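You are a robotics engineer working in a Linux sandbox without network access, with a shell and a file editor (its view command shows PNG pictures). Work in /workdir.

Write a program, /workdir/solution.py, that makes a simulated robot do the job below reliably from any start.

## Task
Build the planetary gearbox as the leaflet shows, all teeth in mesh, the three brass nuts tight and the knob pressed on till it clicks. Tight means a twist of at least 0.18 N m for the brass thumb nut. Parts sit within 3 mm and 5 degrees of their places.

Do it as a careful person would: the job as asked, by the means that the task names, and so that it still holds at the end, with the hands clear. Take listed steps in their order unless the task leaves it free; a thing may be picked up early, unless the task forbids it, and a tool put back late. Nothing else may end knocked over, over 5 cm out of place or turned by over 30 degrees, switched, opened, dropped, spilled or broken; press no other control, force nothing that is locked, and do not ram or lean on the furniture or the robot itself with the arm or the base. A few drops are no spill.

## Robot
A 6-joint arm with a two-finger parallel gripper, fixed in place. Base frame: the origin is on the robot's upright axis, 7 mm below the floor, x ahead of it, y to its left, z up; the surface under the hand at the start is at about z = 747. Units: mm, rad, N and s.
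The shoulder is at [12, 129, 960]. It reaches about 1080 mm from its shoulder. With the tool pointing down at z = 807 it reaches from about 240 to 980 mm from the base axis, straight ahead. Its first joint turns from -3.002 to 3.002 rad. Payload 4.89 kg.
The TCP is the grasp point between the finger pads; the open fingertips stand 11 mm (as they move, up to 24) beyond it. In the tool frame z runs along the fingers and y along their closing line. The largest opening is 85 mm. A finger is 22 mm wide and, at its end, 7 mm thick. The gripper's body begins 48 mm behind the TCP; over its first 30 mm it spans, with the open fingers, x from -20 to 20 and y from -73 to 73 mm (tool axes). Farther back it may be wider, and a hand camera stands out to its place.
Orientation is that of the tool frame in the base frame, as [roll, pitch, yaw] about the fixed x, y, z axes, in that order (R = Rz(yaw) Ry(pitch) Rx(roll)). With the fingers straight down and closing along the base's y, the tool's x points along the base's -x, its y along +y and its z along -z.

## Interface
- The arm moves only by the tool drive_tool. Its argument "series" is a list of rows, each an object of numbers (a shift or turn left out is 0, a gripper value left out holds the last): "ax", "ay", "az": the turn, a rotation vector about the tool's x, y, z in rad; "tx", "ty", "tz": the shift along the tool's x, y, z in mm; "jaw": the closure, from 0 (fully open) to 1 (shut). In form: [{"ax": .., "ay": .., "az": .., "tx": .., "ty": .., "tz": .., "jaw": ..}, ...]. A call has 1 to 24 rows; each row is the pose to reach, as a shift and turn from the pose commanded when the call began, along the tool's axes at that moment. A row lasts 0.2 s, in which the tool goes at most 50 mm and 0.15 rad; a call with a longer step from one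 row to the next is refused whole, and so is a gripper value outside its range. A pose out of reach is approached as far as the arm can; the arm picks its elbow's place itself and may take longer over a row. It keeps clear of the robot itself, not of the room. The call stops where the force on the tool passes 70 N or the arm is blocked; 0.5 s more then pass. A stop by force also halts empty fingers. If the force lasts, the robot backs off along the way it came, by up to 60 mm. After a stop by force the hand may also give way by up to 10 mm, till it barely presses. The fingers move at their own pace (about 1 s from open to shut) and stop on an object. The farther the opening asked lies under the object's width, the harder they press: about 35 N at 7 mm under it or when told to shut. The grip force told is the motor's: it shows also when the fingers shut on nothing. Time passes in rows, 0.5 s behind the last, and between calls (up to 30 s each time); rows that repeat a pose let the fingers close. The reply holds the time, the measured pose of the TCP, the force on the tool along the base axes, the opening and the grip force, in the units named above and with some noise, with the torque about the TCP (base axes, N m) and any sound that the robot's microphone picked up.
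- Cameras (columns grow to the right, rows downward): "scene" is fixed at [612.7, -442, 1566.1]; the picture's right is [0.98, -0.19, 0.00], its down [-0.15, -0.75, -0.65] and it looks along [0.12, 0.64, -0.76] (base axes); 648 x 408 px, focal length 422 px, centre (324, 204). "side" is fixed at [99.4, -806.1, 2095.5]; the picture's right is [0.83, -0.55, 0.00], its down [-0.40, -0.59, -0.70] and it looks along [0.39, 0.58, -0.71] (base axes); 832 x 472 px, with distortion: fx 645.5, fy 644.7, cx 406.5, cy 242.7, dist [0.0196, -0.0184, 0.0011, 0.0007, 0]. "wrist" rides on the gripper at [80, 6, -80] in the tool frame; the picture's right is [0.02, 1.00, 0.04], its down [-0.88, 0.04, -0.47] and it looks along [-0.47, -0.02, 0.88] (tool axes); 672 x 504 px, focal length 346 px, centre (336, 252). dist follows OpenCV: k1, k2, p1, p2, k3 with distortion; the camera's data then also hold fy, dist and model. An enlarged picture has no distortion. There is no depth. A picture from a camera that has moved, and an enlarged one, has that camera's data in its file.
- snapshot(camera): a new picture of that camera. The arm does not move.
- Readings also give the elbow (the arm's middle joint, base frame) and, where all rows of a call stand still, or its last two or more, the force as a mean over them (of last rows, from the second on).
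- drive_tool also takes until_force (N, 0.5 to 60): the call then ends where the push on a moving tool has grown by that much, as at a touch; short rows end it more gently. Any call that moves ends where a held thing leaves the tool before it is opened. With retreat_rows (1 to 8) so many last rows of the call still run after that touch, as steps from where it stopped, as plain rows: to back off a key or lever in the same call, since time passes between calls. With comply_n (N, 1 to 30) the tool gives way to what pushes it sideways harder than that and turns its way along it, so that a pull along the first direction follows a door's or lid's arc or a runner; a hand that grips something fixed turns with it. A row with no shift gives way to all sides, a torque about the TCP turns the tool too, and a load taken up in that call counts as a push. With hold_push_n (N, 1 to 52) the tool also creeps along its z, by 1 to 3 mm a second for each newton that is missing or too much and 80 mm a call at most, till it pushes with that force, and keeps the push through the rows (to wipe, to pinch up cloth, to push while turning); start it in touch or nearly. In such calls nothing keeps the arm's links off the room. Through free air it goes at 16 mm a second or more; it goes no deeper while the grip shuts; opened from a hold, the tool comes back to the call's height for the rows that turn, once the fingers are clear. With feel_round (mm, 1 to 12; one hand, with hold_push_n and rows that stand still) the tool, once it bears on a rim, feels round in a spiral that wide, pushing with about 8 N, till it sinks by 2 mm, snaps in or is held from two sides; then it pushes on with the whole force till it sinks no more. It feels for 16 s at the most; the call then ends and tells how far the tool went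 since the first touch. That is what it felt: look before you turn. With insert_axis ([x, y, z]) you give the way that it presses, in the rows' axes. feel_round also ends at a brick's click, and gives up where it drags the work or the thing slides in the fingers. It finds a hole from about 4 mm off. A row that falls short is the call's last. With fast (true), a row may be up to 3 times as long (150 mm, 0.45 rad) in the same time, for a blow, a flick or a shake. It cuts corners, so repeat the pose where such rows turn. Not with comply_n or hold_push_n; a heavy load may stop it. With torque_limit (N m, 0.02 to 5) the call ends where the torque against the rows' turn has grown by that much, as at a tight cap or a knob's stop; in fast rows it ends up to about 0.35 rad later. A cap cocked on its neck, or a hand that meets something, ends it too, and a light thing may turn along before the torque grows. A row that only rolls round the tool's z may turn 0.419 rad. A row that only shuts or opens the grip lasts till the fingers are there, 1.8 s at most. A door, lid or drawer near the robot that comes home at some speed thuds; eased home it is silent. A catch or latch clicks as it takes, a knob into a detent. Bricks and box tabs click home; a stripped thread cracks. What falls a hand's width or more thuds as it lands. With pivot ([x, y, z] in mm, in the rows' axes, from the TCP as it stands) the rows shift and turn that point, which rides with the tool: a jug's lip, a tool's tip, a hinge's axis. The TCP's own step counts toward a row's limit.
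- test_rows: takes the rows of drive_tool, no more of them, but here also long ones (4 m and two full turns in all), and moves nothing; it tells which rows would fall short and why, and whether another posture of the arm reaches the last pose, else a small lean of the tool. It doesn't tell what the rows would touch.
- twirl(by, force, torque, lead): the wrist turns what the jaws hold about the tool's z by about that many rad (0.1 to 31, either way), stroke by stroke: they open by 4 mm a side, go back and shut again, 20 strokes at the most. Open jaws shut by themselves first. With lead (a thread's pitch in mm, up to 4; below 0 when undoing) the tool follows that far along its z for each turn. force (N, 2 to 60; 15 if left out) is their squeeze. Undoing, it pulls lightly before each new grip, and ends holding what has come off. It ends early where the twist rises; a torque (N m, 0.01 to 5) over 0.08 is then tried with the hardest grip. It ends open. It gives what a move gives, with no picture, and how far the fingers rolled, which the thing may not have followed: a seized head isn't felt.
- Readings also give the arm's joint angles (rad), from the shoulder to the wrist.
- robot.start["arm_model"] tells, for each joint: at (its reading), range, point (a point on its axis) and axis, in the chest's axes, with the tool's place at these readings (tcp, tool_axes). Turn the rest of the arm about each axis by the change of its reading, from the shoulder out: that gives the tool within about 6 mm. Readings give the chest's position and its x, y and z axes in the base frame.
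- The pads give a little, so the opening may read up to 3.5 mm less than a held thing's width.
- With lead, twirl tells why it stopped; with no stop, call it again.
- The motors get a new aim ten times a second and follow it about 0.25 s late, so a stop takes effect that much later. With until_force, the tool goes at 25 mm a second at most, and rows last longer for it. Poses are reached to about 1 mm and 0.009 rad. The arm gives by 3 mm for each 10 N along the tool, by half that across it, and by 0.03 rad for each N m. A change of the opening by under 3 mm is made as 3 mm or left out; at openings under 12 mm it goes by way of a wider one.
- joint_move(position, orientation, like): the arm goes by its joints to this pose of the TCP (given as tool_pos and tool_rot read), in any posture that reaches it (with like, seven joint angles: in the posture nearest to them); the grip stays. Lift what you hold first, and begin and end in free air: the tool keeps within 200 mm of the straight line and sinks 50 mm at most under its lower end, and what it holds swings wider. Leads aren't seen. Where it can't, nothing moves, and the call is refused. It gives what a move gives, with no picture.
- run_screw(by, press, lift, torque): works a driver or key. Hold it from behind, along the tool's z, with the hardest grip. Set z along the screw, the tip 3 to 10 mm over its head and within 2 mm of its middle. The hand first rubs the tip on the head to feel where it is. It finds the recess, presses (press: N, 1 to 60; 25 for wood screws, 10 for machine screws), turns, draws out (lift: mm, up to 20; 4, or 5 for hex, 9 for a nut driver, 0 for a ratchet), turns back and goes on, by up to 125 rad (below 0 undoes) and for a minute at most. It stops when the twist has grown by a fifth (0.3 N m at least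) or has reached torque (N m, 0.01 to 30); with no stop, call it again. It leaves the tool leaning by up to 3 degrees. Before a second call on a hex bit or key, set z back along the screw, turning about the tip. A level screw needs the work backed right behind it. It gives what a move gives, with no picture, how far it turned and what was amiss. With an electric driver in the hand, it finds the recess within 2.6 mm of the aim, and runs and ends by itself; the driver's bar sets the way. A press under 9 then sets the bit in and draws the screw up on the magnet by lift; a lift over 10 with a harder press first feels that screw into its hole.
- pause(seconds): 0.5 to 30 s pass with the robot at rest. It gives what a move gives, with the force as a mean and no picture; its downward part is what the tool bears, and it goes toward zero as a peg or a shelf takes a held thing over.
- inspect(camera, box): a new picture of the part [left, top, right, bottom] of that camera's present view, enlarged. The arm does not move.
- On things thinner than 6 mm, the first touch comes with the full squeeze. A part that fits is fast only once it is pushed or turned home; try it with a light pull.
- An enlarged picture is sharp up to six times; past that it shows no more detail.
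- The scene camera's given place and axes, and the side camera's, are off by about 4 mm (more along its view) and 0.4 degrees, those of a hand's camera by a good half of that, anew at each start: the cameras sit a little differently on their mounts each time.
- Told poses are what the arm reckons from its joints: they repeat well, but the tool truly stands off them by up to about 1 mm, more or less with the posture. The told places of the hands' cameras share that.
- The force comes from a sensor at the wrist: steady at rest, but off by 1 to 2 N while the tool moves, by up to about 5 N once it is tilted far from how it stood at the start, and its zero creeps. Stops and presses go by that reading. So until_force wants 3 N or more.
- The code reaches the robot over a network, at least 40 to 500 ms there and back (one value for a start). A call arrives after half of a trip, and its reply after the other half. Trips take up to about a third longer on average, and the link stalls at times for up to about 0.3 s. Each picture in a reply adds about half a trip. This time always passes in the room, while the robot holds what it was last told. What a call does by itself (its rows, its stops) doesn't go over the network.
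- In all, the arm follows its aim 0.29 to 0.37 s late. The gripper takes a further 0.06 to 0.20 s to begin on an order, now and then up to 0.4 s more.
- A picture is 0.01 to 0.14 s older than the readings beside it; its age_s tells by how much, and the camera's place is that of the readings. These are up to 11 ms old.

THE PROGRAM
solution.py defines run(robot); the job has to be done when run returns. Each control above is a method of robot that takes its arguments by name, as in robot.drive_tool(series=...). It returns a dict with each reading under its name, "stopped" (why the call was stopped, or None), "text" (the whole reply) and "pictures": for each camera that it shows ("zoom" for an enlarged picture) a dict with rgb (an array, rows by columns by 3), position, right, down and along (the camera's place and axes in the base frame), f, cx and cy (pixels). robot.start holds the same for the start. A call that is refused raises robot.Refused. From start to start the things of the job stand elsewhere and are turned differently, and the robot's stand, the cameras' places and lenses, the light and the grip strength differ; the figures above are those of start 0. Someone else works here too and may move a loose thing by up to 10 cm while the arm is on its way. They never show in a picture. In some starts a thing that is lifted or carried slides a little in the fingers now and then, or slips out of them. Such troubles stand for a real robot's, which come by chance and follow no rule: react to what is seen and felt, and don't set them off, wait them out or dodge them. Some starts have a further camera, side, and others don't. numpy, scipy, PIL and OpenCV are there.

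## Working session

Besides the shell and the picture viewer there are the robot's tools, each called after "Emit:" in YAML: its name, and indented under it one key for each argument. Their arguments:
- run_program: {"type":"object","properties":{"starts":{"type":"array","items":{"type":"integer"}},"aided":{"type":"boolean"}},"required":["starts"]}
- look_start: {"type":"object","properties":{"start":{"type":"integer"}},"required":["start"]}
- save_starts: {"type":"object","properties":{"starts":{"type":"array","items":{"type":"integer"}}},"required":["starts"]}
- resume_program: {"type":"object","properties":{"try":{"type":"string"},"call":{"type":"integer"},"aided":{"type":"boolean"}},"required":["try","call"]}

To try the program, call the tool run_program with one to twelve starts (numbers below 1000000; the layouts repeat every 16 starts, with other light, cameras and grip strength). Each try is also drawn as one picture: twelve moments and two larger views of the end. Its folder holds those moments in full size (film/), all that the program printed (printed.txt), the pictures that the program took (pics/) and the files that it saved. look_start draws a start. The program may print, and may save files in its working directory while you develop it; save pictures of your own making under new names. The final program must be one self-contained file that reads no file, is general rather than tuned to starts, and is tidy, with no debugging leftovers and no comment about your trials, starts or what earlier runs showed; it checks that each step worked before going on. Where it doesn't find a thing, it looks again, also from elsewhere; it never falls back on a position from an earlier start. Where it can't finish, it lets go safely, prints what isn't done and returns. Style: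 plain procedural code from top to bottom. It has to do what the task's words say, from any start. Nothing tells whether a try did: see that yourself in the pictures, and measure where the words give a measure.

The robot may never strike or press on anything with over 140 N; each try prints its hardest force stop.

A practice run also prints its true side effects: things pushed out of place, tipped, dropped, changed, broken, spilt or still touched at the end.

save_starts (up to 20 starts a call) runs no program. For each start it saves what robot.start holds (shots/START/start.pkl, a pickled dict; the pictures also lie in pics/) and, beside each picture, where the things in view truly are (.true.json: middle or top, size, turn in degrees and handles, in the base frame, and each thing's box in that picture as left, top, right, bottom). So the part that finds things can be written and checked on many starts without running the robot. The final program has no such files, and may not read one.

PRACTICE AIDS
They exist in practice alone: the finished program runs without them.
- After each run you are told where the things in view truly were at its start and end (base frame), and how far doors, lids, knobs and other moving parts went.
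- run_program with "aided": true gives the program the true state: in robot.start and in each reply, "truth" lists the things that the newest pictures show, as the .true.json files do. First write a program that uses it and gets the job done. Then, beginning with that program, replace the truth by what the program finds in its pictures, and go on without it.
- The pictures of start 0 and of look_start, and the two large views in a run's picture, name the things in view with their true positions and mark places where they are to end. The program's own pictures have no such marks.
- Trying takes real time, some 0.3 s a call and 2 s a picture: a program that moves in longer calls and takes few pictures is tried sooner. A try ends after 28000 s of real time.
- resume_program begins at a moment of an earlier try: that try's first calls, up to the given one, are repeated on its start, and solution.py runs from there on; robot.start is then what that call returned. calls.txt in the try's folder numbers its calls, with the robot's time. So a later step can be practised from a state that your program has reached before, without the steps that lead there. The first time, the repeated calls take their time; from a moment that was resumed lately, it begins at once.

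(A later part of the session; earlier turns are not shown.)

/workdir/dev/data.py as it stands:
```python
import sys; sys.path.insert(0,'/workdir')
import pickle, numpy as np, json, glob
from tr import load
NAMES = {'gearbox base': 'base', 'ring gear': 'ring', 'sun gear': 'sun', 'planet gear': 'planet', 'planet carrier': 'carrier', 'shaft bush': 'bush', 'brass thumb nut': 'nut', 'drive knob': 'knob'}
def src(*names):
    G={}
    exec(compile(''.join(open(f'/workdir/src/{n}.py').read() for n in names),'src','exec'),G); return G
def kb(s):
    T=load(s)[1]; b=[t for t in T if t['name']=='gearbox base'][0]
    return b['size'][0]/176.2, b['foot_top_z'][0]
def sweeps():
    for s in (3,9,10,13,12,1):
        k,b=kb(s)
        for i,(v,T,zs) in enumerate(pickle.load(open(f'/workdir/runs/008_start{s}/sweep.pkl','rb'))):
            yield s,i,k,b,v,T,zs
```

Emit:
run_program:
  starts: [7,44,63,53,58,100,101,102,103,104,105,106]

```text
start 7: the program ran to its end; ended at 919 s after 317 calls; force stops 0; side effects: none; picture: runs/025_start7/film.png
truly, at the start (base frame, mm): gearbox base middle [733.0, 73.0, 766.0], turned -100.0 degrees; ring gear middle [597.0, 301.0, 744.0], turned -147.0 degrees; sun gear middle [610.0, -66.0, 762.0], turned 120.0 degrees; planet gear middle [887.0, 365.0, 748.0], turned 66.0 degrees; planet gear middle [746.0, 374.0, 748.0], turned 130.0 degrees; planet gear middle [627.0, -166.0, 748.0], turned 14.0 degrees; planet carrier middle [903.0, -255.0, 741.0], turned -39.0 degrees; shaft bush middle [704.0, -154.0, 744.0], turned 2.0 degrees; brass thumb nut middle [701.0, -231.0, 745.0], turned -98.0 degrees; brass thumb nut middle [826.0, 331.0, 745.0], turned -107.0 degrees; brass thumb nut middle [805.0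, 282.0, 745.0], turned -162.0 degrees; drive knob middle [735.0, -91.0, 750.0], turned 1.0 degrees; extruder cover middle [607.0, -400.0, 744.0], turned -67.0 degrees
truly, at the end (base frame, mm): gearbox base middle [732.0, 74.0, 766.0], turned -100.0 degrees; ring gear middle [732.0, 74.0, 762.0], turned 167.0 degrees; sun gear middle [732.0, 74.0, 779.0], turned 123.0 degrees; planet gear middle [706.0, 44.0, 765.0], turned 101.0 degrees; planet gear middle [718.0, 112.0, 765.0], turned 52.0 degrees; planet gear middle [771.0, 68.0, 765.0], turned 4.0 degrees; planet carrier middle [728.0, 84.0, 780.0], turned 20.0 degrees; shaft bush middle [732.0, 74.0, 786.0], turned 10.0 degrees; brass thumb nut middle [706.0, 44.0, 792.0], turned -177.0 degrees; brass thumb nut middle [718.0, 111.0, 792.0], turned 97.0 degrees; brass thumb nut middle [770.0, 67.0, 792.0], turned 84.0 degrees; drive knob middle [732.0, 74.0, 807.0], turned 2.0 degrees; leaflet middle [1046.0, 92.0, 865.0], turned -85.0 degrees
The gearbox is built: teeth in mesh, nuts tight, knob clicked on.

start 44: the program ran to its end; ended at 1521 s after 400 calls; force stops 0; side effects: none; picture: runs/025_start44/film.png
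truly, at the start (base frame, mm): gearbox base middle [848.0, 64.0, 771.0], turned -156.0 degrees; ring gear middle [791.0, 302.0, 748.0], turned -12.0 degrees; sun gear middle [718.0, -52.0, 766.0], turned -171.0 degrees; planet gear middle [700.0, 464.0, 751.0], turned 56.0 degrees; planet gear middle [1074.0, 255.0, 751.0], turned -78.0 degrees; planet gear middle [1039.0, 313.0, 751.0], turned -107.0 degrees; planet carrier middle [602.0, 142.0, 744.0], turned 131.0 degrees; shaft bush middle [834.0, -244.0, 748.0], turned 74.0 degrees; brass thumb nut middle [598.0, -169.0, 748.0], turned 70.0 degrees; brass thumb nut middle [766.0, -90.0, 748.0], turned -7.0 degrees; brass thumb nut middle [925.0, -46.0, 748.0], turned 119.0 degrees; drive knob middle [825.0, 510.0, 754.0], turned 28.0 degrees
truly, at the end (base frame, mm): gearbox base middle [848.0, 63.0, 771.0], turned -156.0 degrees; ring gear middle [848.0, 63.0, 766.0], turned -29.0 degrees; sun gear middle [848.0, 64.0, 784.0], turned -165.0 degrees; planet gear middle [807.0, 68.0, 770.0], turned 13.0 degrees; planet gear middle [865.0, 25.0, 770.0], turned -155.0 degrees; planet gear middle [872.0, 97.0, 770.0], turned -83.0 degrees; planet carrier middle [853.0, 54.0, 786.0], turned -156.0 degrees; shaft bush middle [848.0, 63.0, 791.0], turned 136.0 degrees; brass thumb nut middle [807.0, 68.0, 798.0], turned -138.0 degrees; brass thumb nut middle [873.0, 97.0, 798.0], turned 168.0 degrees; brass thumb nut middle [865.0, 25.0, 798.0], turned -104.0 degrees; drive knob middle [848.0, 64.0, 814.0], turned 16.0 degrees; leaflet middle [1100.0, -11.0, 865.0], turned -94.0 degrees
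The gearbox is built: teeth in mesh, nuts tight, knob clicked on.

start 63: the program ran to its end; ended at 1338 s after 404 calls; force stops 0; side effects: none; picture: runs/025_start63/film.png
truly, at the start (base frame, mm): gearbox base middle [773.0, 65.0, 766.0], turned -164.0 degrees; ring gear middle [767.0, 244.0, 746.0], turned -78.0 degrees; sun gear middle [618.0, 38.0, 762.0], turned -51.0 degrees; planet gear middle [701.0, -229.0, 749.0], turned -116.0 degrees; planet gear middle [784.0, 498.0, 749.0], turned 78.0 degrees; planet gear middle [712.0, -366.0, 749.0], turned -119.0 degrees; planet carrier middle [841.0, -312.0, 742.0], turned 128.0 degrees; shaft bush middle [711.0, -117.0, 746.0], turned 95.0 degrees; brass thumb nut middle [809.0, -118.0, 746.0], turned 139.0 degrees; brass thumb nut middle [569.0, 348.0, 746.0], turned 25.0 degrees; brass thumb nut middle [859.0, 278.0, 746.0], turned -115.0 degrees; drive knob middle [544.0, 257.0, 751.0], turned 80.0 degrees
truly, at the end (base frame, mm): gearbox base middle [773.0, 65.0, 766.0], turned -164.0 degrees; ring gear middle [773.0, 65.0, 762.0], turned -92.0 degrees; sun gear middle [773.0, 65.0, 779.0], turned -43.0 degrees; planet gear middle [783.0, 28.0, 766.0], turned -148.0 degrees; planet gear middle [800.0, 92.0, 766.0], turned 93.0 degrees; planet gear middle [737.0, 74.0, 766.0], turned -99.0 degrees; planet carrier middle [776.0, 56.0, 780.0], turned -164.0 degrees; shaft bush middle [773.0, 65.0, 785.0], turned 156.0 degrees; brass thumb nut middle [784.0, 28.0, 791.0], turned -85.0 degrees; brass thumb nut middle [737.0, 74.0, 791.0], turned 115.0 degrees; brass thumb nut middle [800.0, 92.0, 791.0], turned 25.0 degrees; drive knob middle [773.0, 65.0, 806.0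], turned 78.0 degrees; leaflet middle [1056.0, 78.0, 882.0], turned -95.0 degrees
The gearbox is built: teeth in mesh, nuts tight, knob clicked on.

start 53: the program ran to its end; ended at 1182 s after 439 calls; force stops 0; side effects: none; picture: runs/025_start53/film.png
truly, at the start (base frame, mm): gearbox base middle [676.0, 144.0, 777.0], turned -97.0 degrees; ring gear middle [646.0, 349.0, 754.0], turned -94.0 degrees; sun gear middle [583.0, -173.0, 772.0], turned -143.0 degrees; planet gear middle [805.0, 428.0, 758.0], turned 109.0 degrees; planet gear middle [454.0, 282.0, 758.0], turned 6.0 degrees; planet gear middle [486.0, 107.0, 758.0], turned 171.0 degrees; planet carrier middle [794.0, -41.0, 751.0], turned -111.0 degrees; shaft bush middle [440.0, 365.0, 754.0], turned -124.0 degrees; brass thumb nut middle [427.0, 492.0, 755.0], turned 14.0 degrees; brass thumb nut middle [491.0, 201.0, 755.0], turned 17.0 degrees; brass thumb nut middle [691.0, -203.0, 755.0], turned -121.0 degrees; drive knob middle [803.0, 105.0, 760.0], turned -65.0 degrees; extruder cover middle [645.0, -298.0, 753.0], turned -93.0 degrees; red thumb nut middle [811.0, -318.0, 755.0], turned -94.0 degrees; red thumb nut middle [773.0, -397.0, 755.0], turned -75.0 degrees; extruder body middle [729.0, -462.0, 754.0], turned -41.0 degrees
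truly, at the end (base frame, mm): gearbox base middle [676.0, 144.0, 777.0], turned -97.0 degrees; ring gear middle [676.0, 144.0, 773.0], turned -138.0 degrees; sun gear middle [676.0, 144.0, 791.0], turned -118.0 degrees; planet gear middle [651.0, 111.0, 776.0], turned 129.0 degrees; planet gear middle [660.0, 182.0, 776.0], turned -87.0 degrees; planet gear middle [717.0, 139.0, 776.0], turned 153.0 degrees; planet carrier middle [686.0, 144.0, 792.0], turned -97.0 degrees; shaft bush middle [676.0, 145.0, 798.0], turned -179.0 degrees; brass thumb nut middle [651.0, 111.0, 805.0], turned -62.0 degrees; brass thumb nut middle [717.0, 140.0, 805.0], turned -35.0 degrees; brass thumb nut middle [660.0, 183.0, 805.0], turned -112.0 degrees; drive knob middle [676.0, 144.0, 821.0], turned -59.0 degrees; leaflet middle [987.0, 95.0, 870.0], turned -92.0 degrees
The gearbox is built: teeth in mesh, nuts tight, knob clicked on.

start 58: the program ran to its end; ended at 1192 s after 346 calls; force stops 0; side effects: none; picture: runs/025_start58/film.png
truly, at the start (base frame, mm): gearbox base middle [768.0, 119.0, 768.0], turned -96.0 degrees; ring gear middle [740.0, 332.0, 745.0], turned -96.0 degrees; sun gear middle [560.0, 204.0, 763.0], turned -63.0 degrees; planet gear middle [671.0, -152.0, 748.0], turned 79.0 degrees; planet gear middle [787.0, -44.0, 748.0], turned -1.0 degrees; planet gear middle [554.0, 94.0, 748.0], turned -126.0 degrees; planet carrier middle [806.0, -201.0, 741.0], turned 117.0 degrees; shaft bush middle [643.0, -23.0, 745.0], turned -161.0 degrees; brass thumb nut middle [838.0, 389.0, 745.0], turned -122.0 degrees; brass thumb nut middle [510.0, 444.0, 745.0], turned 172.0 degrees; brass thumb nut middle [776.0, 471.0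, 745.0], turned 27.0 degrees; drive knob middle [602.0, 443.0, 751.0], turned -135.0 degrees
truly, at the end (base frame, mm): gearbox base middle [767.0, 118.0, 768.0], turned -94.0 degrees; ring gear middle [767.0, 119.0, 763.0], turned -135.0 degrees; sun gear middle [767.0, 118.0, 782.0], turned -83.0 degrees; planet gear middle [744.0, 83.0, 767.0], turned 131.0 degrees; planet gear middle [809.0, 116.0, 767.0], turned -13.0 degrees; planet gear middle [748.0, 156.0, 767.0], turned 155.0 degrees; planet carrier middle [762.0, 109.0, 783.0], turned 146.0 degrees; shaft bush middle [767.0, 118.0, 789.0], turned -165.0 degrees; brass thumb nut middle [809.0, 116.0, 796.0], turned 116.0 degrees; brass thumb nut middle [744.0, 83.0, 796.0], turned 40.0 degrees; brass thumb nut middle [748.0, 156.0, 796.0], turned -85.0 degrees; drive knob middle [767.0, 118.0, 812.0], turned -142.0 degrees; leaflet middle [1004.0, 192.0, 862.0], turned -80.0 degrees
The gearbox is built: teeth in mesh, nuts tight, knob clicked on.

start 100: the program ran to its end; ended at 1188 s after 398 calls; force stops 0; side effects: none; picture: runs/025_start100/film.png
truly, at the start (base frame, mm): gearbox base middle [606.0, -26.0, 770.0], turned 165.0 degrees; ring gear middle [673.0, 227.0, 749.0], turned -87.0 degrees; sun gear middle [746.0, -384.0, 766.0], turned -7.0 degrees; planet gear middle [821.0, 119.0, 752.0], turned 90.0 degrees; planet gear middle [684.0, 358.0, 752.0], turned -95.0 degrees; planet gear middle [503.0, 256.0, 752.0], turned -136.0 degrees; planet carrier middle [720.0, -218.0, 746.0], turned -31.0 degrees; shaft bush middle [468.0, -334.0, 749.0], turned -82.0 degrees; brass thumb nut middle [605.0, 391.0, 749.0], turned 89.0 degrees; brass thumb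 nut middle [584.0, -139.0, 749.0], turned 73.0 degrees; brass thumb nut middle [780.0, -9.0, 749.0], turned -105.0 degrees; drive knob middle [672.0, -367.0, 755.0], turned 46.0 degrees
truly, at the end (base frame, mm): gearbox base middle [606.0, -25.0, 770.0], turned 165.0 degrees; ring gear middle [606.0, -25.0, 766.0], turned -108.0 degrees; sun gear middle [606.0, -25.0, 783.0], turned 26.0 degrees; planet gear middle [596.0, -62.0, 769.0], turned 150.0 degrees; planet gear middle [579.0, 2.0, 769.0], turned -162.0 degrees; planet gear middle [643.0, -15.0, 769.0], turned -138.0 degrees; planet carrier middle [600.0, -18.0, 784.0], turned 45.0 degrees; shaft bush middle [606.0, -25.0, 789.0], turned -20.0 degrees; brass thumb nut middle [579.0, 2.0, 796.0], turned 23.0 degrees; brass thumb nut middle [596.0, -62.0, 796.0], turned 38.0 degrees; brass thumb nut middle [643.0, -15.0, 796.0], turned -132.0 degrees; drive knob middle [606.0, -25.0, 810.0], turned 87.0 degrees; leaflet middle [989.0, 40.0, 876.0], turned -84.0 degrees
The gearbox is built: teeth in mesh, nuts tight, knob clicked on.

start 101: the program ran to its end; ended at 1228 s after 419 calls; force stops 0; side effects: none; picture: runs/025_start101/film.png
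truly, at the start (base frame, mm): gearbox base middle [676.0, 144.0, 777.0], turned -97.0 degrees; ring gear middle [646.0, 349.0, 754.0], turned -94.0 degrees; sun gear middle [583.0, -173.0, 772.0], turned -143.0 degrees; planet gear middle [805.0, 428.0, 758.0], turned 109.0 degrees; planet gear middle [454.0, 282.0, 758.0], turned 6.0 degrees; planet gear middle [486.0, 107.0, 758.0], turned 171.0 degrees; planet carrier middle [794.0, -41.0, 751.0], turned -111.0 degrees; shaft bush middle [440.0, 365.0, 754.0], turned -124.0 degrees; brass thumb nut middle [427.0, 492.0, 755.0], turned 14.0 degrees; brass thumb nut middle [491.0, 201.0, 755.0], turned 17.0 degrees; brass thumb nut middle [691.0, -203.0, 755.0], turned -121.0 degrees; drive knob middle [803.0, 105.0, 760.0], turned -65.0 degrees; extruder cover middle [645.0, -298.0, 753.0], turned -93.0 degrees
truly, at the end (base frame, mm): gearbox base middle [676.0, 144.0, 777.0], turned -97.0 degrees; ring gear middle [676.0, 144.0, 773.0], turned -139.0 degrees; sun gear middle [676.0, 144.0, 791.0], turned -112.0 degrees; planet gear middle [651.0, 110.0, 776.0], turned 127.0 degrees; planet gear middle [659.0, 182.0, 776.0], turned -90.0 degrees; planet gear middle [717.0, 140.0, 776.0], turned 151.0 degrees; planet carrier middle [686.0, 143.0, 792.0], turned -97.0 degrees; shaft bush middle [676.0, 144.0, 798.0], turned -169.0 degrees; brass thumb nut middle [651.0, 111.0, 805.0], turned -69.0 degrees; brass thumb nut middle [717.0, 139.0, 805.0], turned -34.0 degrees; brass thumb nut middle [659.0, 182.0, 805.0], turned -171.0 degrees; drive knob middle [676.0, 144.0, 821.0], turned -52.0 degrees; leaflet middle [987.0, 95.0, 870.0], turned -92.0 degrees
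The gearbox is built: teeth in mesh, nuts tight, knob clicked on.

start 102: the program ran to its end; ended at 1050 s after 370 calls; force stops 0; side effects: none; picture: runs/025_start102/film.png
truly, at the start (base frame, mm): gearbox base middle [748.0, 210.0, 763.0], turned -74.0 degrees; ring gear middle [608.0, 493.0, 739.0], turned 177.0 degrees; sun gear middle [708.0, 48.0, 758.0], turned -136.0 degrees; planet gear middle [540.0, 642.0, 743.0], turned 95.0 degrees; planet gear middle [830.0, 26.0, 743.0], turned -66.0 degrees; planet gear middle [552.0, 264.0, 743.0], turned -13.0 degrees; planet carrier middle [872.0, -131.0, 735.0], turned 91.0 degrees; shaft bush middle [856.0, 363.0, 739.0], turned -15.0 degrees; brass thumb nut middle [809.0, 483.0, 740.0], turned -153.0 degrees; brass thumb nut middle [774.0, 424.0, 740.0], turned 43.0 degrees; brass thumb nut middle [574.0, 30.0, 740.0], turned 175.0 degrees; drive knob middle [641.0, -84.0, 745.0], turned -23.0 degrees; extruder cover middle [740.0, -259.0, 738.0], turned -78.0 degrees
truly, at the end (base frame, mm): gearbox base middle [748.0, 210.0, 763.0], turned -74.0 degrees; ring gear middle [748.0, 210.0, 758.0], turned 137.0 degrees; sun gear middle [749.0, 210.0, 777.0], turned -104.0 degrees; planet gear middle [738.0, 169.0, 762.0], turned 113.0 degrees; planet gear middle [789.0, 222.0, 762.0], turned -55.0 degrees; planet gear middle [717.0, 239.0, 762.0], turned -79.0 degrees; planet carrier middle [745.0, 200.0, 778.0], turned 166.0 degrees; shaft bush middle [748.0, 210.0, 784.0], turned -29.0 degrees; brass thumb nut middle [738.0, 169.0, 791.0], turned -130.0 degrees; brass thumb nut middle [717.0, 240.0, 791.0], turned 32.0 degrees; brass thumb nut middle [789.0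, 222.0, 791.0], turned -141.0 degrees; drive knob middle [749.0, 210.0, 807.0], turned 16.0 degrees; leaflet middle [1057.0, 235.0, 865.0], turned -99.0 degrees
The gearbox is built: teeth in mesh, nuts tight, knob clicked on.

start 103: the program ran to its end; ended at 1098 s after 379 calls; force stops 0; side effects: none; picture: runs/025_start103/film.png
truly, at the start (base frame, mm): gearbox base middle [733.0, 73.0, 766.0], turned -100.0 degrees; ring gear middle [597.0, 301.0, 744.0], turned -147.0 degrees; sun gear middle [610.0, -66.0, 762.0], turned 120.0 degrees; planet gear middle [887.0, 365.0, 748.0], turned 66.0 degrees; planet gear middle [746.0, 374.0, 748.0], turned 130.0 degrees; planet gear middle [627.0, -166.0, 748.0], turned 14.0 degrees; planet carrier middle [903.0, -255.0, 741.0], turned -39.0 degrees; shaft bush middle [704.0, -154.0, 744.0], turned 2.0 degrees; brass thumb nut middle [701.0, -231.0, 745.0], turned -98.0 degrees; brass thumb nut middle [826.0, 331.0, 745.0], turned -107.0 degrees; brass thumb nut middle [805.0, 282.0, 745.0], turned -162.0 degrees; drive knob middle [735.0, -91.0, 750.0], turned 1.0 degrees; extruder cover middle [607.0, -400.0, 744.0], turned -67.0 degrees; extruder body middle [647.0, -547.0, 744.0], turned -95.0 degrees; red thumb nut middle [766.0, -446.0, 745.0], turned -44.0 degrees; red thumb nut middle [764.0, -498.0, 745.0], turned -85.0 degrees
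truly, at the end (base frame, mm): gearbox base middle [733.0, 73.0, 766.0], turned -100.0 degrees; ring gear middle [733.0, 73.0, 762.0], turned 168.0 degrees; sun gear middle [734.0, 73.0, 779.0], turned 151.0 degrees; planet gear middle [708.0, 43.0, 765.0], turned 102.0 degrees; planet gear middle [720.0, 110.0, 765.0], turned 31.0 degrees; planet gear middle [772.0, 67.0, 765.0], turned 6.0 degrees; planet carrier middle [730.0, 83.0, 780.0], turned 21.0 degrees; shaft bush middle [734.0, 73.0, 786.0], turned 7.0 degrees; brass thumb nut middle [708.0, 43.0, 792.0], turned -176.0 degrees; brass thumb nut middle [720.0, 110.0, 792.0], turned 96.0 degrees; brass thumb nut middle [772.0, 67.0, 792.0], turned 81.0 degrees; drive knob middle [734.0, 73.0, 807.0], turned 32.0 degrees; leaflet middle [1046.0, 92.0, 865.0], turned -85.0 degrees
The gearbox is built: teeth in mesh, nuts tight, knob clicked on.

start 104: the program ran to its end; ended at 1197 s after 410 calls; force stops 0; side effects: none; picture: runs/025_start104/film.png
truly, at the start (base frame, mm): gearbox base middle [700.0, 155.0, 776.0], turned -1.0 degrees; ring gear middle [678.0, 347.0, 754.0], turned -24.0 degrees; sun gear middle [806.0, 26.0, 771.0], turned -11.0 degrees; planet gear middle [417.0, -26.0, 758.0], turned 80.0 degrees; planet gear middle [837.0, 451.0, 758.0], turned 70.0 degrees; planet gear middle [831.0, -276.0, 758.0], turned 97.0 degrees; planet carrier middle [603.0, 0.0, 751.0], turned -157.0 degrees; shaft bush middle [414.0, 337.0, 754.0], turned 61.0 degrees; brass thumb nut middle [567.0, -278.0, 755.0], turned -140.0 degrees; brass thumb nut middle [732.0, -10.0, 755.0], turned 169.0 degrees; brass thumb nut middle [534.0, 123.0, 755.0], turned -93.0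 degrees; drive knob middle [969.0, 360.0, 760.0], turned 117.0 degrees
truly, at the end (base frame, mm): gearbox base middle [700.0, 155.0, 776.0], turned -1.0 degrees; ring gear middle [701.0, 155.0, 772.0], turned -27.0 degrees; sun gear middle [700.0, 155.0, 789.0], turned -16.0 degrees; planet gear middle [666.0, 136.0, 775.0], turned 125.0 degrees; planet gear middle [701.0, 194.0, 775.0], turned 125.0 degrees; planet gear middle [734.0, 135.0, 775.0], turned 77.0 degrees; planet carrier middle [692.0, 150.0, 790.0], turned 119.0 degrees; shaft bush middle [701.0, 155.0, 795.0], turned -14.0 degrees; brass thumb nut middle [734.0, 135.0, 802.0], turned 150.0 degrees; brass thumb nut middle [701.0, 194.0, 802.0], turned 133.0 degrees; brass thumb nut middle [666.0, 136.0, 802.0], turned 169.0 degrees; drive knob middle [700.0, 155.0, 817.0], turned 105.0 degrees; leaflet middle [982.0, 43.0, 879.0], turned -84.0 degrees
The gearbox is built: teeth in mesh, nuts tight, knob clicked on.

start 105: the program ran to its end; ended at 972 s after 379 calls; force stops 0; side effects: none; picture: runs/025_start105/film.png
truly, at the start (base frame, mm): gearbox base middle [818.0, -1.0, 761.0], turned -85.0 degrees; ring gear middle [608.0, 188.0, 739.0], turned -46.0 degrees; sun gear middle [615.0, -67.0, 756.0], turned -91.0 degrees; planet gear middle [763.0, 373.0, 742.0], turned -15.0 degrees; planet gear middle [822.0, 133.0, 742.0], turned 92.0 degrees; planet gear middle [679.0, -198.0, 742.0], turned 166.0 degrees; planet carrier middle [776.0, -254.0, 736.0], turned -51.0 degrees; shaft bush middle [783.0, -349.0, 739.0], turned 45.0 degrees; brass thumb nut middle [1005.0, 284.0, 740.0], turned 179.0 degrees; brass thumb nut middle [837.0, 336.0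, 740.0], turned 139.0 degrees; brass thumb nut middle [847.0, -141.0, 740.0], turned -7.0 degrees; drive knob middle [805.0, -124.0, 745.0], turned -51.0 degrees
truly, at the end (base frame, mm): gearbox base middle [818.0, 0.0, 761.0], turned -85.0 degrees; ring gear middle [818.0, 0.0, 756.0], turned -67.0 degrees; sun gear middle [818.0, -1.0, 773.0], turned -99.0 degrees; planet gear middle [802.0, -36.0, 760.0], turned 17.0 degrees; planet gear middle [857.0, 3.0, 760.0], turned 90.0 degrees; planet gear middle [796.0, 31.0, 760.0], turned 137.0 degrees; planet carrier middle [827.0, 0.0, 775.0], turned -85.0 degrees; shaft bush middle [818.0, -1.0, 780.0], turned 81.0 degrees; brass thumb nut middle [802.0, -36.0, 786.0], turned -174.0 degrees; brass thumb nut middle [796.0, 31.0, 786.0], turned 122.0 degrees; brass thumb nut middle [857.0, 3.0, 786.0], turned -10.0 degrees; drive knob middle [818.0, -1.0, 801.0], turned -39.0 degrees; leaflet middle [1051.0, -28.0, 871.0], turned -95.0 degrees
The gearbox is built: teeth in mesh, nuts tight, knob clicked on.

start 106: the program ran to its end; ended at 1172 s after 373 calls; force stops 0; side effects: none; picture: runs/025_start106/film.png
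truly, at the start (base frame, mm): gearbox base middle [768.0, 119.0, 768.0], turned -96.0 degrees; ring gear middle [740.0, 332.0, 745.0], turned -96.0 degrees; sun gear middle [560.0, 204.0, 763.0], turned -63.0 degrees; planet gear middle [671.0, -152.0, 748.0], turned 79.0 degrees; planet gear middle [787.0, -44.0, 748.0], turned -1.0 degrees; planet gear middle [554.0, 94.0, 748.0], turned -126.0 degrees; planet carrier middle [806.0, -201.0, 741.0], turned 117.0 degrees; shaft bush middle [643.0, -23.0, 745.0], turned -161.0 degrees; brass thumb nut middle [838.0, 389.0, 745.0], turned -122.0 degrees; brass thumb nut middle [510.0, 444.0, 745.0], turned 172.0 degrees; brass thumb nut middle [776.0, 471.0, 745.0], turned 27.0 degrees; drive knob middle [602.0, 443.0, 751.0], turned -135.0 degrees
truly, at the end (base frame, mm): gearbox base middle [768.0, 119.0, 768.0], turned -96.0 degrees; ring gear middle [768.0, 119.0, 763.0], turned -138.0 degrees; sun gear middle [769.0, 119.0, 782.0], turned -85.0 degrees; planet gear middle [743.0, 85.0, 767.0], turned 128.0 degrees; planet gear middle [810.0, 114.0, 767.0], turned -16.0 degrees; planet gear middle [752.0, 157.0, 767.0], turned 152.0 degrees; planet carrier middle [762.0, 110.0, 783.0], turned 144.0 degrees; shaft bush middle [769.0, 118.0, 789.0], turned -165.0 degrees; brass thumb nut middle [810.0, 114.0, 796.0], turned 116.0 degrees; brass thumb nut middle [743.0, 85.0, 796.0], turned 35.0 degrees; brass thumb nut middle [752.0, 157.0, 796.0], turned -90.0 degrees; drive knob middle [769.0, 119.0, 812.0], turned -144.0 degrees; leaflet middle [1004.0, 192.0, 862.0], turned -80.0 degrees
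The gearbox is built: teeth in mesh, nuts tight, knob clicked on.
```

```bash
cd /workdir && python3 dev/summ.py 025
```

```text
025_start100 calTrue,0.954; <ri su>; #99 wiggle(0.7,([-0.07,-0.34,0.49])); <pl pl pl ca> n3:0.11 n6:0.180 n12:0.35; <nu> n3:-0.09 n6:0.26; <nu> n3:0.139 n6:0.28; <nu>; #365 wiggle(0.7,([ 0.34,0.23,-0.83])); <bu>; #387 wiggle(0.7,([ 0.17,-0.18,1.27])); #392 heard: snap; p30; <kn>; cpu 61 start 87052 wall 1722
    min {'pick': (0.86, 'knob', '[242]'), 'check_base': (0.76, 'base', '[171]')}
025_start101 calTrue,1.051; #60 pick None; #60 check_hold F; #67 pick None; #67 check_hold F; #74 pick None; #74 check_hold F; #81 pick None; #81 check_hold F; #100 wiggle(0.7,([0.68,0.05,2.08])); <ri su pl>; #160 wiggle(0.7,([-0.22,0.3 ,2.62])); #161 wiggle(1.0,([-0.22,0.1 ,1.32])); <pl pl ca> n3:0.0 n6:0.0 n12:0.09; HARD; HARD; <nu> n3:0.05 n6:0.07 n12:0.1; HARD; HARD; <nu> n3:0.060 n6:0.0 n12:0.11; HARD; HARD; <nu bu>; p30; #413 heard: snap; p45; <kn>; cpu 81 start 87009 wall 1779
    min {'pick': (0.27, 'ring', '[146]'), 'check_base': (0.74, 'base', '[246]')}
025_start102 calTrue,1.046; <ri su pl>; #127 wiggle(0.7,([0.09,0.6 ,0.85])); <pl pl ca>; #178 pick None; #178 check_hold F; #186 search[]) n3:0.15 n6:0.27; <nu> n3:0.13 n6:0.32; <nu>; #292 wiggle(0.7,([ 0.49,-0.49,6.37])) n3:0.16 n6:0.27; <nu bu>; #364 heard: snap; p30; <kn>; cpu 63 start 87032 wall 1554
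    min {'pick': (0.01, 'nut', '[215]'), 'check_base': (0.7, 'base', '[177]')}
025_start103 calTrue,0.962; <ri>; #65 search[]); <su pl>; #123 wiggle(0.7,([-0.29,0.44,1.46])); <pl pl ca> n3:0.0 n6:0.08 n12:0.27; <nu> n3:0.02 n6:0.17 n12:0.29; <nu> n3:0.0 n6:0.14 n12:0.30; <nu bu>; p30; #373 heard: snap; p45; <kn>; cpu 74 start 87031 wall 1643
    min {'pick': (0.71, 'knob', '[266]'), 'check_base': (0.82, 'base', '[243]')}
025_start104 calTrue,0.974; <ri su pl pl pl ca> n3:0.0 n6:0.120 n12:0.24; <nu> n3:0.0 n6:0.099 n12:0.27; <nu> n3:-0.00 n6:0.109 n12:0.22; HARD; HARD; <nu bu>; #381 put_down; p30; #404 heard: snap; p45; <kn>; cpu 64 start 87031 wall 1721
    min {'pick': (0.85, 'knob', '[262]'), 'check_base': (0.78, 'base', '[165]')}
025_start105 calTrue,0.959; <ri su pl>; #123 wiggle(0.7,([0.12,0.09,0.5 ])); <pl pl ca> n3:0.09 n6:0.09 n12:0.3; <nu> n3:0.0 n6:0.240; <nu>; #279 put_down n3:0.0 n6:0.07 n12:0.26; <nu bu>; p30; #373 heard: snap; p45; <kn>; cpu 61 start 87009 wall 1452
    min {'pick': (0.85, 'knob', '[255]'), 'check_base': (0.79, 'base', '[176]')}
025_start106 calTrue,1.035; <ri su pl pl pl ca> n3:0.240; <nu> n3:0.22 n6:0.26; <nu> n3:0.15 n6:0.29; <nu>; #342 wiggle(0.7,([ 0.46,-0.12,-0.41])); <bu>; p30; #367 heard: snap; p45; <kn>; cpu 71 start 87022 wall 1670
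    min {'pick': (0.8, 'knob', '[268]'), 'check_base': (0.76, 'base', '[179]')}
025_start44 calTrue,1.033; <ri su>; #94 put_down; <pl>; #132 put_down; <pl pl ca> n3:0.0 n6:0.0 n12:0.09; HARD; HARDed: 6.231 | strokes: 9; HARDed: 8.029 | strokes: 9; HARDed: 7.557 | strokes: 8; HARDled: 6.58 | strokes: 7; <nu> n3:0.0 n6:0.0 n12:0.09; HARD; HARDed: 8.919 | strokes: 8; HARD; <nu> n3:0.0 n6:0.0 n12:0.07; HARD; HARD; <nu bu>; p30; #394 heard: snap; p45; <kn>; cpu 65 start 87039 wall 2221
    min {'pick': (0.83, 'knob', '[267]'), 'check_base': (0.78, 'base', '[196]')}
025_start53 calTrue,1.017; <ri su pl>; #142 wiggle(0.7,([-0.37,0.32,0.72])); <pl pl ca> n3:0.04 n6:-0.02 n12:0.15; HARD; HARD; <nu> n3:0.05 n6:0.15 n12:0.18; HARD; HARD; <nu> n3:0.1 n6:0.11 n12:0.13; HARD; HARD; <nu>; #409 wiggle(0.7,([-0.19,0.37,-0.6 ])); <bu>; #433 heard: snap; p30; <kn>; cpu 71 start 87047 wall 1722
    min {'pick': (0.81, 'knob', '[286]'), 'check_base': (0.74, 'base', '[190]')}
025_start58 calTrue,1.032; <ri su>; #119 wiggle(0.7,([-0.24,-0.17,0.76])); <pl>; #142 wiggle(0.7,([0.23,0.46,0.59])); <pl pl ca> n3:0.240; <nu> n3:0.249; <nu> n3:0.24; <nu bu>; #340 heard: snap; p30; <kn>; cpu 72 start 87006 wall 1565
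    min {'pick': (0.7, 'knob', '[290]'), 'check_base': (0.74, 'base', '[187]')}
025_start63 calTrue,0.922; <ri su pl pl>; #132 wiggle(0.7,([-0.28,0.35,0.58])); <pl>; #146 DROP@travel<insert<_g; #146 insert F; #150 search[]); #162 DROP@travel<insert<_g; #162 insert F; #166 search[]); <ca> n3:0.0 n6:0.060 n12:0.1; HARD; HARD; <nu> n3:0.03 n6:0.02 n12:0.11; HARD; HARDed: 5.428 | strokes: 9; HARD; <nu>; #312 wiggle(0.7,([0.13,0.02,6.12])) n3:0.06 n6:0.07 n12:0.09; HARD; HARD; <nu>; #373 wiggle(0.7,([ 0.3 ,-0.32,-0.4 ])); <bu>; p30; #398 heard: snap; p45; <kn>; cpu 79 start 87006 wall 2124
    min {'pick': (0.58, 'knob', '[269]'), 'check_base': (0.77, 'base', '[167]')}
025_start7 calTrue,0.972; <ri su pl pl pl ca> n3:0.290; <nu> n3:0.27; <nu> n3:0.269; <nu bu>; #311 heard: snap; p30; <kn>; cpu 71 start 87046 wall 1397
    min {'pick': (0.88, 'knob', '[263]'), 'check_base': (0.77, 'base', '[240]')}
```

```bash
cd /workdir && cp -r src old/v4 && cat dev/t.sh && dev/t.sh 025_start101 50 92 200
```

```text
#!/bin/bash
# t.sh run from to [width]
awk -v a=$2 -v b=$3 '/^#/{n=substr($1,2)+0} /^> #/{n=substr($2,2)+0} n>=a&&n<=b' /workdir/runs/$1/trace.txt | sed -f /workdir/dev/short.sed | sed 's/array//g; s/np.float64//g; s/<_g//g; s/ drive / /; s/ M\[[^]]*\]//' | cut -c1-${4:-160}
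#51 t92.0 travel<hover<measure_base [675.2,143.0,851.6] y2.272 F[1.9,0.7,0.8] op84.8 g0.2  
#54 t95.8 travel<hover<measure_base [675.0,143.0,851.5] y-2.915 F[1.7,0.5,1.5] op84.8 g0.1  
  fit[124] base measure_base [49,50,52,53,55,56] [676.16,143.19,746.32] yaw 83.44 tilt [-0.13,0.21] d [1.24,-0.26,0.51] m=0.45
  fit[125] base measure_base [49,50,52,53,55,56] [676.17,143.18,746.32] yaw 173.43 tilt [-0.12,0.19] d [1.25,-0.28,0.51] m=0.43
  fit[126] base measure_base [49,50,52,53,55,56] [676.17,143.18,746.32] yaw -96.59 tilt [-0.11,0.2] d [1.25,-0.27,0.51] m=0.44
  fit[127] base measure_base [49,50,52,53,55,56] [676.2,143.16,746.33] yaw -6.66 tilt [-0.08,0.17] d [1.28,-0.29,0.51] m=0.77
  fit[128] base measure_base [49] [676.27,142.79,746.44] yaw -6.63 tilt [-0.04,0.13] d [0.08,-0.37,0.11] m=0.86
  fit[129] base measure_base [52] [675.98,143.36,746.56] yaw -6.66 tilt [-0.05,0.13] d [-0.22,0.2,0.23] m=0.86
  fit[130] base measure_base [55] [676.18,143.22,746.44] yaw -6.62 tilt [-0.05,0.09] d [-0.01,0.06,0.11] m=0.86
> #56 t95.8 measure_base [676.2,143.16,746.33] yaw -6.66 tilt [0.0,0.0]
SNAP 56 start
> #56 t95.8 get_bearings (True,None)
#57 t100.7 travel<hover<find [646.8,347.8,862.2] y-2.606 F[1.4,-0.1,0.7] op84.8 g0.0  
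  fit[132] ring best_of [58] [646.74,347.31,746.78] yaw 0.51 tilt [0.02,0.15] d [-0.2,-0.45,0.19] m=0.96
> #58 t100.7 find ('ring','[646.74,347.31,746.78] yaw 0.51 tilt [0.02,0.15]')
> #58 t100.7 on_seat False
> #58 t100.7 best_grip (False,'swivel 0.03 lean 0 spare 246')
#59 t104.1 travel<pick [606.2,406.3,791.0] y-2.537 F[1.9,1.1,0.8] op25.9 g0.0  
  fit[134] ring pick [60] [647.46,346.79,746.77] yaw -0.31 tilt [-0.08,0.17] d [0.73,-0.53,-0.01] m=0.29
> #60 t104.1 pick None
> #60 t104.1 check_hold (False,None)
> #60 t104.1 fetch False
#61 t105.7 go<withdraw<let_go [605.6,405.9,844.7] y-2.537 F[0.9,0.4,0.5] op25.9 g0.1  
#62 t108.5 travel<hover<recover [676.5,142.7,856.7] y-2.913 F[1.0,0.5,1.3] op85.3 g0.1  
  fit[136] base check_base [63] [676.13,143.19,746.44] yaw -6.62 tilt [-0.05,0.08] d [-0.07,0.03,0.11] m=0.86
> #63 t108.5 check_base (True,'[676.2,143.16,746.33] yaw -6.66 tilt [0.0,0.0]')
SNAP 63 recover
> #63 t108.5 recover (True,None)
#64 t111.1 travel<hover<find [647.0,347.9,861.4] y-2.607 F[0.9,0.6,0.2] op85.3 g0.1  
  fit[138] ring best_of [65] [646.56,347.35,746.72] yaw 0.51 tilt [0.05,0.13] d [-0.18,0.03,-0.06] m=0.96
> #65 t111.1 find ('ring','[646.56,347.35,746.72] yaw 0.51 tilt [0.05,0.13]')
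> #65 t111.1 on_seat False
> #65 t111.1 best_grip (False,'swivel 0.03 lean 0 spare 246')
#66 t114.8 travel<pick [605.8,405.8,791.2] y-2.53 F[1.8,0.7,1.6] op24.8 g0.1  
  fit[140] ring pick [67] [647.19,346.99,746.89] yaw -0.39 tilt [0.0,0.19] d [0.63,-0.35,0.17] m=0.28
> #67 t114.8 pick None
> #67 t114.8 check_hold (False,None)
> #67 t114.8 fetch False
#68 t116.4 go<withdraw<let_go [605.6,406.0,845.0] y-2.53 F[2.3,0.5,0.3] op25.1 g0.1  
#69 t119.2 travel<hover<recover [675.5,142.7,856.1] y-2.916 F[1.8,1.0,0.9] op84.8 g0.1  
  fit[142] base check_base [70] [675.89,143.07,746.28] yaw -6.59 tilt [-0.05,0.08] d [-0.31,-0.09,-0.05] m=0.87
> #70 t119.2 check_base (True,'[676.2,143.16,746.33] yaw -6.66 tilt [0.0,0.0]')
SNAP 70 recover
> #70 t119.2 recover (True,None)
#71 t121.8 travel<hover<find [646.9,347.4,861.7] y-2.611 F[1.3,0.1,1.2] op85.3 g0.1  
  fit[144] ring best_of [72] [646.57,347.4,746.69] yaw 0.49 tilt [0.04,0.14] d [0.02,0.05,-0.02] m=0.97
> #72 t121.8 find ('ring','[646.57,347.4,746.69] yaw 0.49 tilt [0.04,0.14]')
> #72 t121.8 on_seat False
> #72 t121.8 best_grip (False,'swivel 0.03 lean 0 spare 246')
#73 t125.2 travel<pick [605.7,406.0,791.6] y-2.534 F[2.2,0.5,0.8] op25.9 g0.0  
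  fit[146] ring pick [74] [647.32,346.83,746.73] yaw -0.33 tilt [-0.02,0.16] d [0.74,-0.57,0.04] m=0.27
> #74 t125.2 pick None
> #74 t125.2 check_hold (False,None)
> #74 t125.2 fetch False
#75 t126.8 go<withdraw<let_go [605.7,405.9,844.9] y-2.534 F[1.6,0.1,-0.2] op25.9 g0.1  
#76 t129.6 travel<hover<recover [676.2,143.1,856.6] y-2.917 F[1.4,1.4,0.9] op85.3 g0.1  
  fit[148] base check_base [77] [676.1,143.26,746.25] yaw -6.60 tilt [-0.06,0.08] d [-0.1,0.1,-0.08] m=0.86
> #77 t129.6 check_base (True,'[676.2,143.16,746.33] yaw -6.66 tilt [0.0,0.0]')
SNAP 77 recover
> #77 t129.6 recover (True,None)
#78 t132.3 travel<hover<find [646.3,347.5,861.6] y-2.604 F[1.8,-0.4,0.1] op85.3 g0.0  
  fit[150] ring best_of [79] [646.52,347.58,746.86] yaw 0.50 tilt [0.05,0.14] d [-0.06,0.19,0.16] m=0.96
> #79 t132.3 find ('ring','[646.52,347.58,746.86] yaw 0.50 tilt [0.05,0.14]')
> #79 t132.3 on_seat False
> #79 t132.3 best_grip (False,'swivel 0.03 lean 0 spare 246')
#80 t135.7 travel<pick [605.7,406.0,791.0] y-2.534 F[1.7,0.9,1.0] op24.8 g0.0  
  fit[152] ring pick [81] [646.83,347.61,747.22] yaw -0.04 tilt [-0.01,0.26] d [0.31,0.02,0.36] m=0.27
> #81 t135.7 pick None
> #81 t135.7 check_hold (False,None)
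> #81 t135.7 fetch False
#82 t137.3 go<withdraw<let_go [605.7,406.0,844.7] y-2.534 F[1.9,0.4,0.9] op24.8 g0.2  
#83 t140.1 travel<hover<recover [676.6,143.1,856.1] y-2.911 F[0.7,0.7,0.7] op85.3 g0.1  
  fit[154] base check_base [84] [676.07,143.23,746.14] yaw -6.59 tilt [-0.04,0.07] d [-0.13,0.07,-0.19] m=0.86
> #84 t140.1 check_base (True,'[676.2,143.16,746.33] yaw -6.66 tilt [0.0,0.0]')
SNAP 84 recover
> #84 t140.1 recover (True,None)
#85 t142.8 travel<hover<find [646.7,347.9,861.4] y-2.609 F[2.1,0.1,1.4] op85.3 g0.0  
  fit[156] ring best_of [86] [646.59,347.43,746.87] yaw 0.51 tilt [0.04,0.14] d [0.07,-0.15,0.01] m=0.96
> #86 t142.8 find ('ring','[646.59,347.43,746.87] yaw 0.51 tilt [0.04,0.14]')
> #86 t142.8 on_seat False
> #86 t142.8 best_grip (False,'swivel 0.03 lean 0 spare 246')
#87 t146.3 travel<pick [606.3,406.4,791.1] y-2.536 F[2.1,0.5,1.3] op25.7 g0.0  
  fit[158] ring pick [88] [647.65,346.7,746.87] yaw -0.04 tilt [0.18,-0.03] d [1.07,-0.73,0.0] m=0.57
#89 t147.5 go<pick [607.2,405.1,791.4] y-2.536 F[2.9,0.6,1.4] op25.7 g0.0  
#90 t149.1 go<pick [607.2,405.1,777.1] y-2.536 F[2.0,0.0,1.1] op25.7 g0.1 {'until_force': 7} 
#91 t150.8 set_fingers<pick [607.2,405.1,777.1] y-2.536 F[2.2,-0.2,1.4] op16.5 g31.8  
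#92 t152.2 go<pick [607.1,405.1,797.4] y-2.536 F[1.8,0.8,0.2] op16.5 g31.9  
> #92 t152.2 pick ring [0.07,-70.78,-30.84] yaw -34.74 tilt [0.02,-0.62] op 16.5
  fit[160] ring check_hold [93] [648.05,345.95,767.02] yaw 0.18 tilt [0.44,0.01] d [0.61,-0.74,-0.01] m=0.59
  fit[161] ring check_hold [93] [647.71,345.96,769.13] yaw 0.56 tilt [-0.01,0.02] d [-1.42,0.96,2.1] m=0.96
  fit[162] ring check_hold [93] [647.92,346.04,766.21] yaw 0.40 tilt [1.1,-0.62] d [-1.21,1.92,3.18] m=0.58
  fit[163] ring check_hold [93] [649.64,346.55,760.63] yaw -0.72 tilt [1.0,-0.28] d [-2.03,-0.93,1.6] m=0.36
  fit[164] ring check_hold [93] [644.63,343.23,764.69] yaw -0.31 tilt [7.5,4.87] d [1.5,1.16,-0.54] m=0.34
  fit[165] ring check_hold [93] [651.18,348.75,766.3] yaw -0.42 tilt [-8.4,-6.13] d [-1.41,-0.0,1.05] m=0.30
  fit[166] ring check_hold [93] [638.92,338.11,767.27] yaw -0.47 tilt [20.51,14.21] d [0.44,0.03,1.18] m=0.24
  fit[167] ring check_hold [93] [657.95,351.08,766.36] yaw 0.61 tilt [-19.66,-14.13] d [0.72,0.02,0.24] m=0.24
```

```bash
cd /workdir && grep -n "twirl" runs/025_start44/trace.txt | cut -c1-420; cat dev/log.py
```

```text
402:#225 t421.8 twirl tighten<_g<mount [864.9, 25.3, 825.4] y0.331 F[-0.8, 0.6, -0.3] M[-0.08, -0.12, 0.01] op38.4 g0.1 {'by': 31, 'force': 15, 'torque': 0.08, 'lead': 1.0} mean force: [-0.5, 0.57, -0.2] | fingers rolled: 18.151 | strokes: 7
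403:#226 t485.0 twirl tighten<_g<mount [864.9, 25.3, 823.4] y0.328 F[-1.1, 1.2, -0.6] M[-0.18, -0.17, 0.0] op38.4 g0.0 {'by': 31, 'force': 15, 'torque': 0.08, 'lead': 1.0} mean force: [-1.1, 0.94, -0.67] | fingers rolled: 15.708 | strokes: 6
404:#227 t507.9 twirl tighten<_g<mount [864.4, 25.0, 823.3] y-2.587 F[-0.2, 0.9, -0.4] M[-0.14, -0.04, -0.01] op38.8 g0.1 {'by': 31, 'force': 15, 'torque': 0.08, 'lead': 1.0} mean force: [-0.27, 1.06, -0.39] | fingers rolled: 0.663 | strokes: 2 | stopped: the twist at the wrist rose to the torque asked for
429:#249 t551.6 twirl tighten<_g<mount [865.0, 25.7, 819.6] y2.444 F[0.4, 0.7, -0.8] M[-0.12, 0.03, 0.0] op38.4 g0.1 {'by': 31, 'force': 15, 'torque': 0.23, 'lead': 1.0} mean force: [0.16, 0.67, -0.84] | fingers rolled: 0.279 | strokes: 2 | stopped: the twist at the wrist rose to the torque asked for
430:#250 t625.0 twirl tighten<_g<mount [865.0, 25.8, 819.1] y2.096 F[-0.8, 0.8, -0.1] M[-0.12, -0.11, -0.02] op38.4 g0.1 {'by': 31, 'force': 15, 'torque': 0.26, 'lead': 1.0} mean force: [-0.4, 0.63, -0.31] | fingers rolled: 6.231 | strokes: 9
431:#251 t699.0 twirl tighten<_g<mount [865.2, 25.4, 818.1] y-0.047 F[0.0, -0.1, -0.7] M[0.04, -0.01, -0.04] op38.4 g0.0 {'by': 31, 'force': 15, 'torque': 0.26, 'lead': 1.0} mean force: [-0.03, 0.07, -0.64] | fingers rolled: 8.029 | strokes: 9
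432:#252 t773.8 twirl tighten<_g<mount [864.9, 25.0, 815.1] y1.475 F[-0.3, 0.5, -1.0] M[-0.07, -0.03, -0.02] op38.0 g0.1 {'by': 31, 'force': 15, 'torque': 0.26, 'lead': 1.0} mean force: [-0.22, 0.52, -0.95] | fingers rolled: 7.557 | strokes: 8
433:#253 t838.5 twirl tighten<_g<mount [864.9, 25.5, 814.0] y-2.4 F[-0.1, -0.1, -0.7] M[-0.01, -0.02, -0.03] op38.0 g0.1 {'by': 31, 'force': 15, 'torque': 0.26, 'lead': 1.0} mean force: [-0.22, 0.01, -0.54] | fingers rolled: 6.58 | strokes: 7
468:#274 t930.3 twirl tighten<_g<mount [872.3, 96.8, 824.5] y0.51 F[0.6, 0.4, -0.6] M[-0.04, 0.09, 0.01] op38.4 g0.1 {'by': 31, 'force': 15, 'torque': 0.08, 'lead': 1.0} mean force: [0.4, 0.42, -0.59] | fingers rolled: 18.5 | strokes: 7
469:#275 t992.6 twirl tighten<_g<mount [873.3, 97.4, 822.5] y0.504 F[-0.5, -0.4, -0.4] M[0.05, -0.1, -0.01] op38.4 g0.0 {'by': 31, 'force': 15, 'torque': 0.08, 'lead': 1.0} mean force: [-0.37, -0.23, -0.38] | fingers rolled: 15.708 | strokes: 6
470:#276 t1014.5 twirl tighten<_g<mount [872.7, 96.7, 822.4] y3.141 F[-0.3, 0.0, -1.1] M[-0.02, -0.04, 0.0] op38.4 g0.0 {'by': 31, 'force': 15, 'torque': 0.08, 'lead': 1.0} mean force: [-0.14, 0.18, -0.86] | fingers rolled: 0.332 | strokes: 2 | stopped: the twist at the wrist rose to the torque asked for
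495:#298 t1056.2 twirl tighten<_g<mount [872.1, 97.2, 819.3] y3.073 F[-0.1, -0.1, -0.9] M[0.03, -0.01, 0.0] op38.4 g0.0 {'by': 31, 'force': 15, 'torque': 0.23, 'lead': 1.0} mean force: [-0.38, -0.03, -0.84] | fingers rolled: 0.244 | strokes: 2 | stopped: the twist at the wrist rose to the torque asked for
496:#299 t1122.6 twirl tighten<_g<mount [872.6, 97.1, 818.0] y0.253 F[-0.7, 0.1, -0.5] M[-0.02, -0.11, 0.0] op38.4 g0.2 {'by': 31, 'force': 15, 'torque': 0.26, 'lead': 1.0} mean force: [-0.78, 0.04, -0.65] | fingers rolled: 8.919 | strokes: 8
497:#300 t1148.4 twirl tighten<_g<mount [872.6, 97.0, 816.4] y-2.906 F[0.3, 0.5, -0.5] M[-0.05, 0.04, 0.01] op38.4 g0.0 {'by': 31, 'force': 15, 'torque': 0.26, 'lead': 1.0} mean force: [-0.05, 0.42, -0.48] | fingers rolled: 0.977 | strokes: 2 | stopped: the twist at the wrist rose to the torque asked for
541:#330 t1253.2 twirl tighten<_g<mount [806.7, 67.7, 824.2] y0.33 F[0.2, 0.1, -1.0] M[0.01, 0.03, -0.01] op38.4 g0.1 {'by': 31, 'force': 15, 'torque': 0.08, 'lead': 1.0} mean force: [0.3, 0.24, -0.85] | fingers rolled: 18.675 | strokes: 7
542:#331 t1316.1 twirl tighten<_g<mount [806.6, 67.6, 821.5] y0.332 F[-0.3, 0.5, -1.1] M[-0.06, -0.04, 0.01] op38.4 g0.1 {'by': 31, 'force': 15, 'torque': 0.08, 'lead': 1.0} mean force: [-0.14, 0.44, -1.11] | fingers rolled: 15.708 | strokes: 6
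543:#332 t1337.5 twirl tighten<_g<mount [806.5, 67.7, 821.8] y3.037 F[-0.5, 0.1, -0.8] M[0.0, -0.07, -0.02] op38.8 g0.0 {'by': 31, 'force': 15, 'torque': 0.08, 'lead': 1.0} mean force: [-0.41, 0.13, -0.86] | fingers rolled: 0.332 | strokes: 2 | stopped: the twist at the wrist rose to the torque asked for
565:#351 t1415.7 twirl tighten<_g<mount [806.3, 68.0, 818.8] y3.037 F[-0.2, 0.6, -0.8] M[-0.07, -0.01, 0.0] op38.4 g0.0 {'by': 31, 'force': 15, 'torque': 0.23, 'lead': 1.0} mean force: [-0.27, 0.36, -0.88] | fingers rolled: 5.969 | strokes: 7 | stopped: the twist at the wrist rose to the torque asked for
566:#352 t1445.9 twirl tighten<_g<mount [806.8, 67.9, 818.4] y2.531 F[-0.9, 0.3, -0.8] M[-0.02, -0.1, 0.02] op38.4 g0.0 {'by': 31, 'force': 15, 'torque': 0.26, 'lead': 1.0} mean force: [-0.84, 0.43, -0.78] | fingers rolled: 3.089 | strokes: 4 | stopped: the twist at the wrist rose to the torque asked for
import sys; sys.path.insert(0,'/workdir/dev')
from data import *; from draw import *; from mont import mont
import types
G=src('a_shapes','b_vision','c_motion','d_find','e_job'); globals().update({k:v for k,v in G.items() if not k.startswith('__')})
np.set_printoptions(suppress=True,precision=2,linewidth=200)
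def ps(p): return f"{p[:3, 3].round(2).tolist()} yaw {np.degrees(yaw_of(p)):.1f} tilt {np.degrees(tilt_of(p)):.1f}"
class Log:
    def __init__(s,run):
        s.run=run; s.L=pickle.load(open(f'/workdir/runs/{run}/log.pkl','rb')); s.V={e[1]['n']:e[1] for e in s.L if e[0]=='view'}
    def view(s,n):
        v=s.V[n]
        return tones(dict(v,rgb=cv2.imdecode(v['png'],1)))
    def state(s,call):
        fs=[(int(f.split('now_')[1].split('_')[0]),f) for f in glob.glob(f'/workdir/runs/{s.run}/now_*')]
        now.update(pickle.load(open(max([x for x in fs if x[0]<=call] or [min(fs)])[1],'rb')))
    def show(s,*idx,cols=3,scale=.7):
        ims=[]
        for i in idx:
            e=s.L[i]; now['scale']=e[9]
            oth=e[6].get('others',e[5][1] if len(e[5])>1 else ())
            ims+=[draw(G,s.view(n),[(e[1],e[7])],oth) for n in e[3]]
        mont(ims,'/workdir/tmp/m.png',cols,scale)
    def pics(s,*ns,cols=3,scale=.7): mont([s.view(n)['rgb'] for n in ns],'/workdir/tmp/m.png',cols,scale)
```

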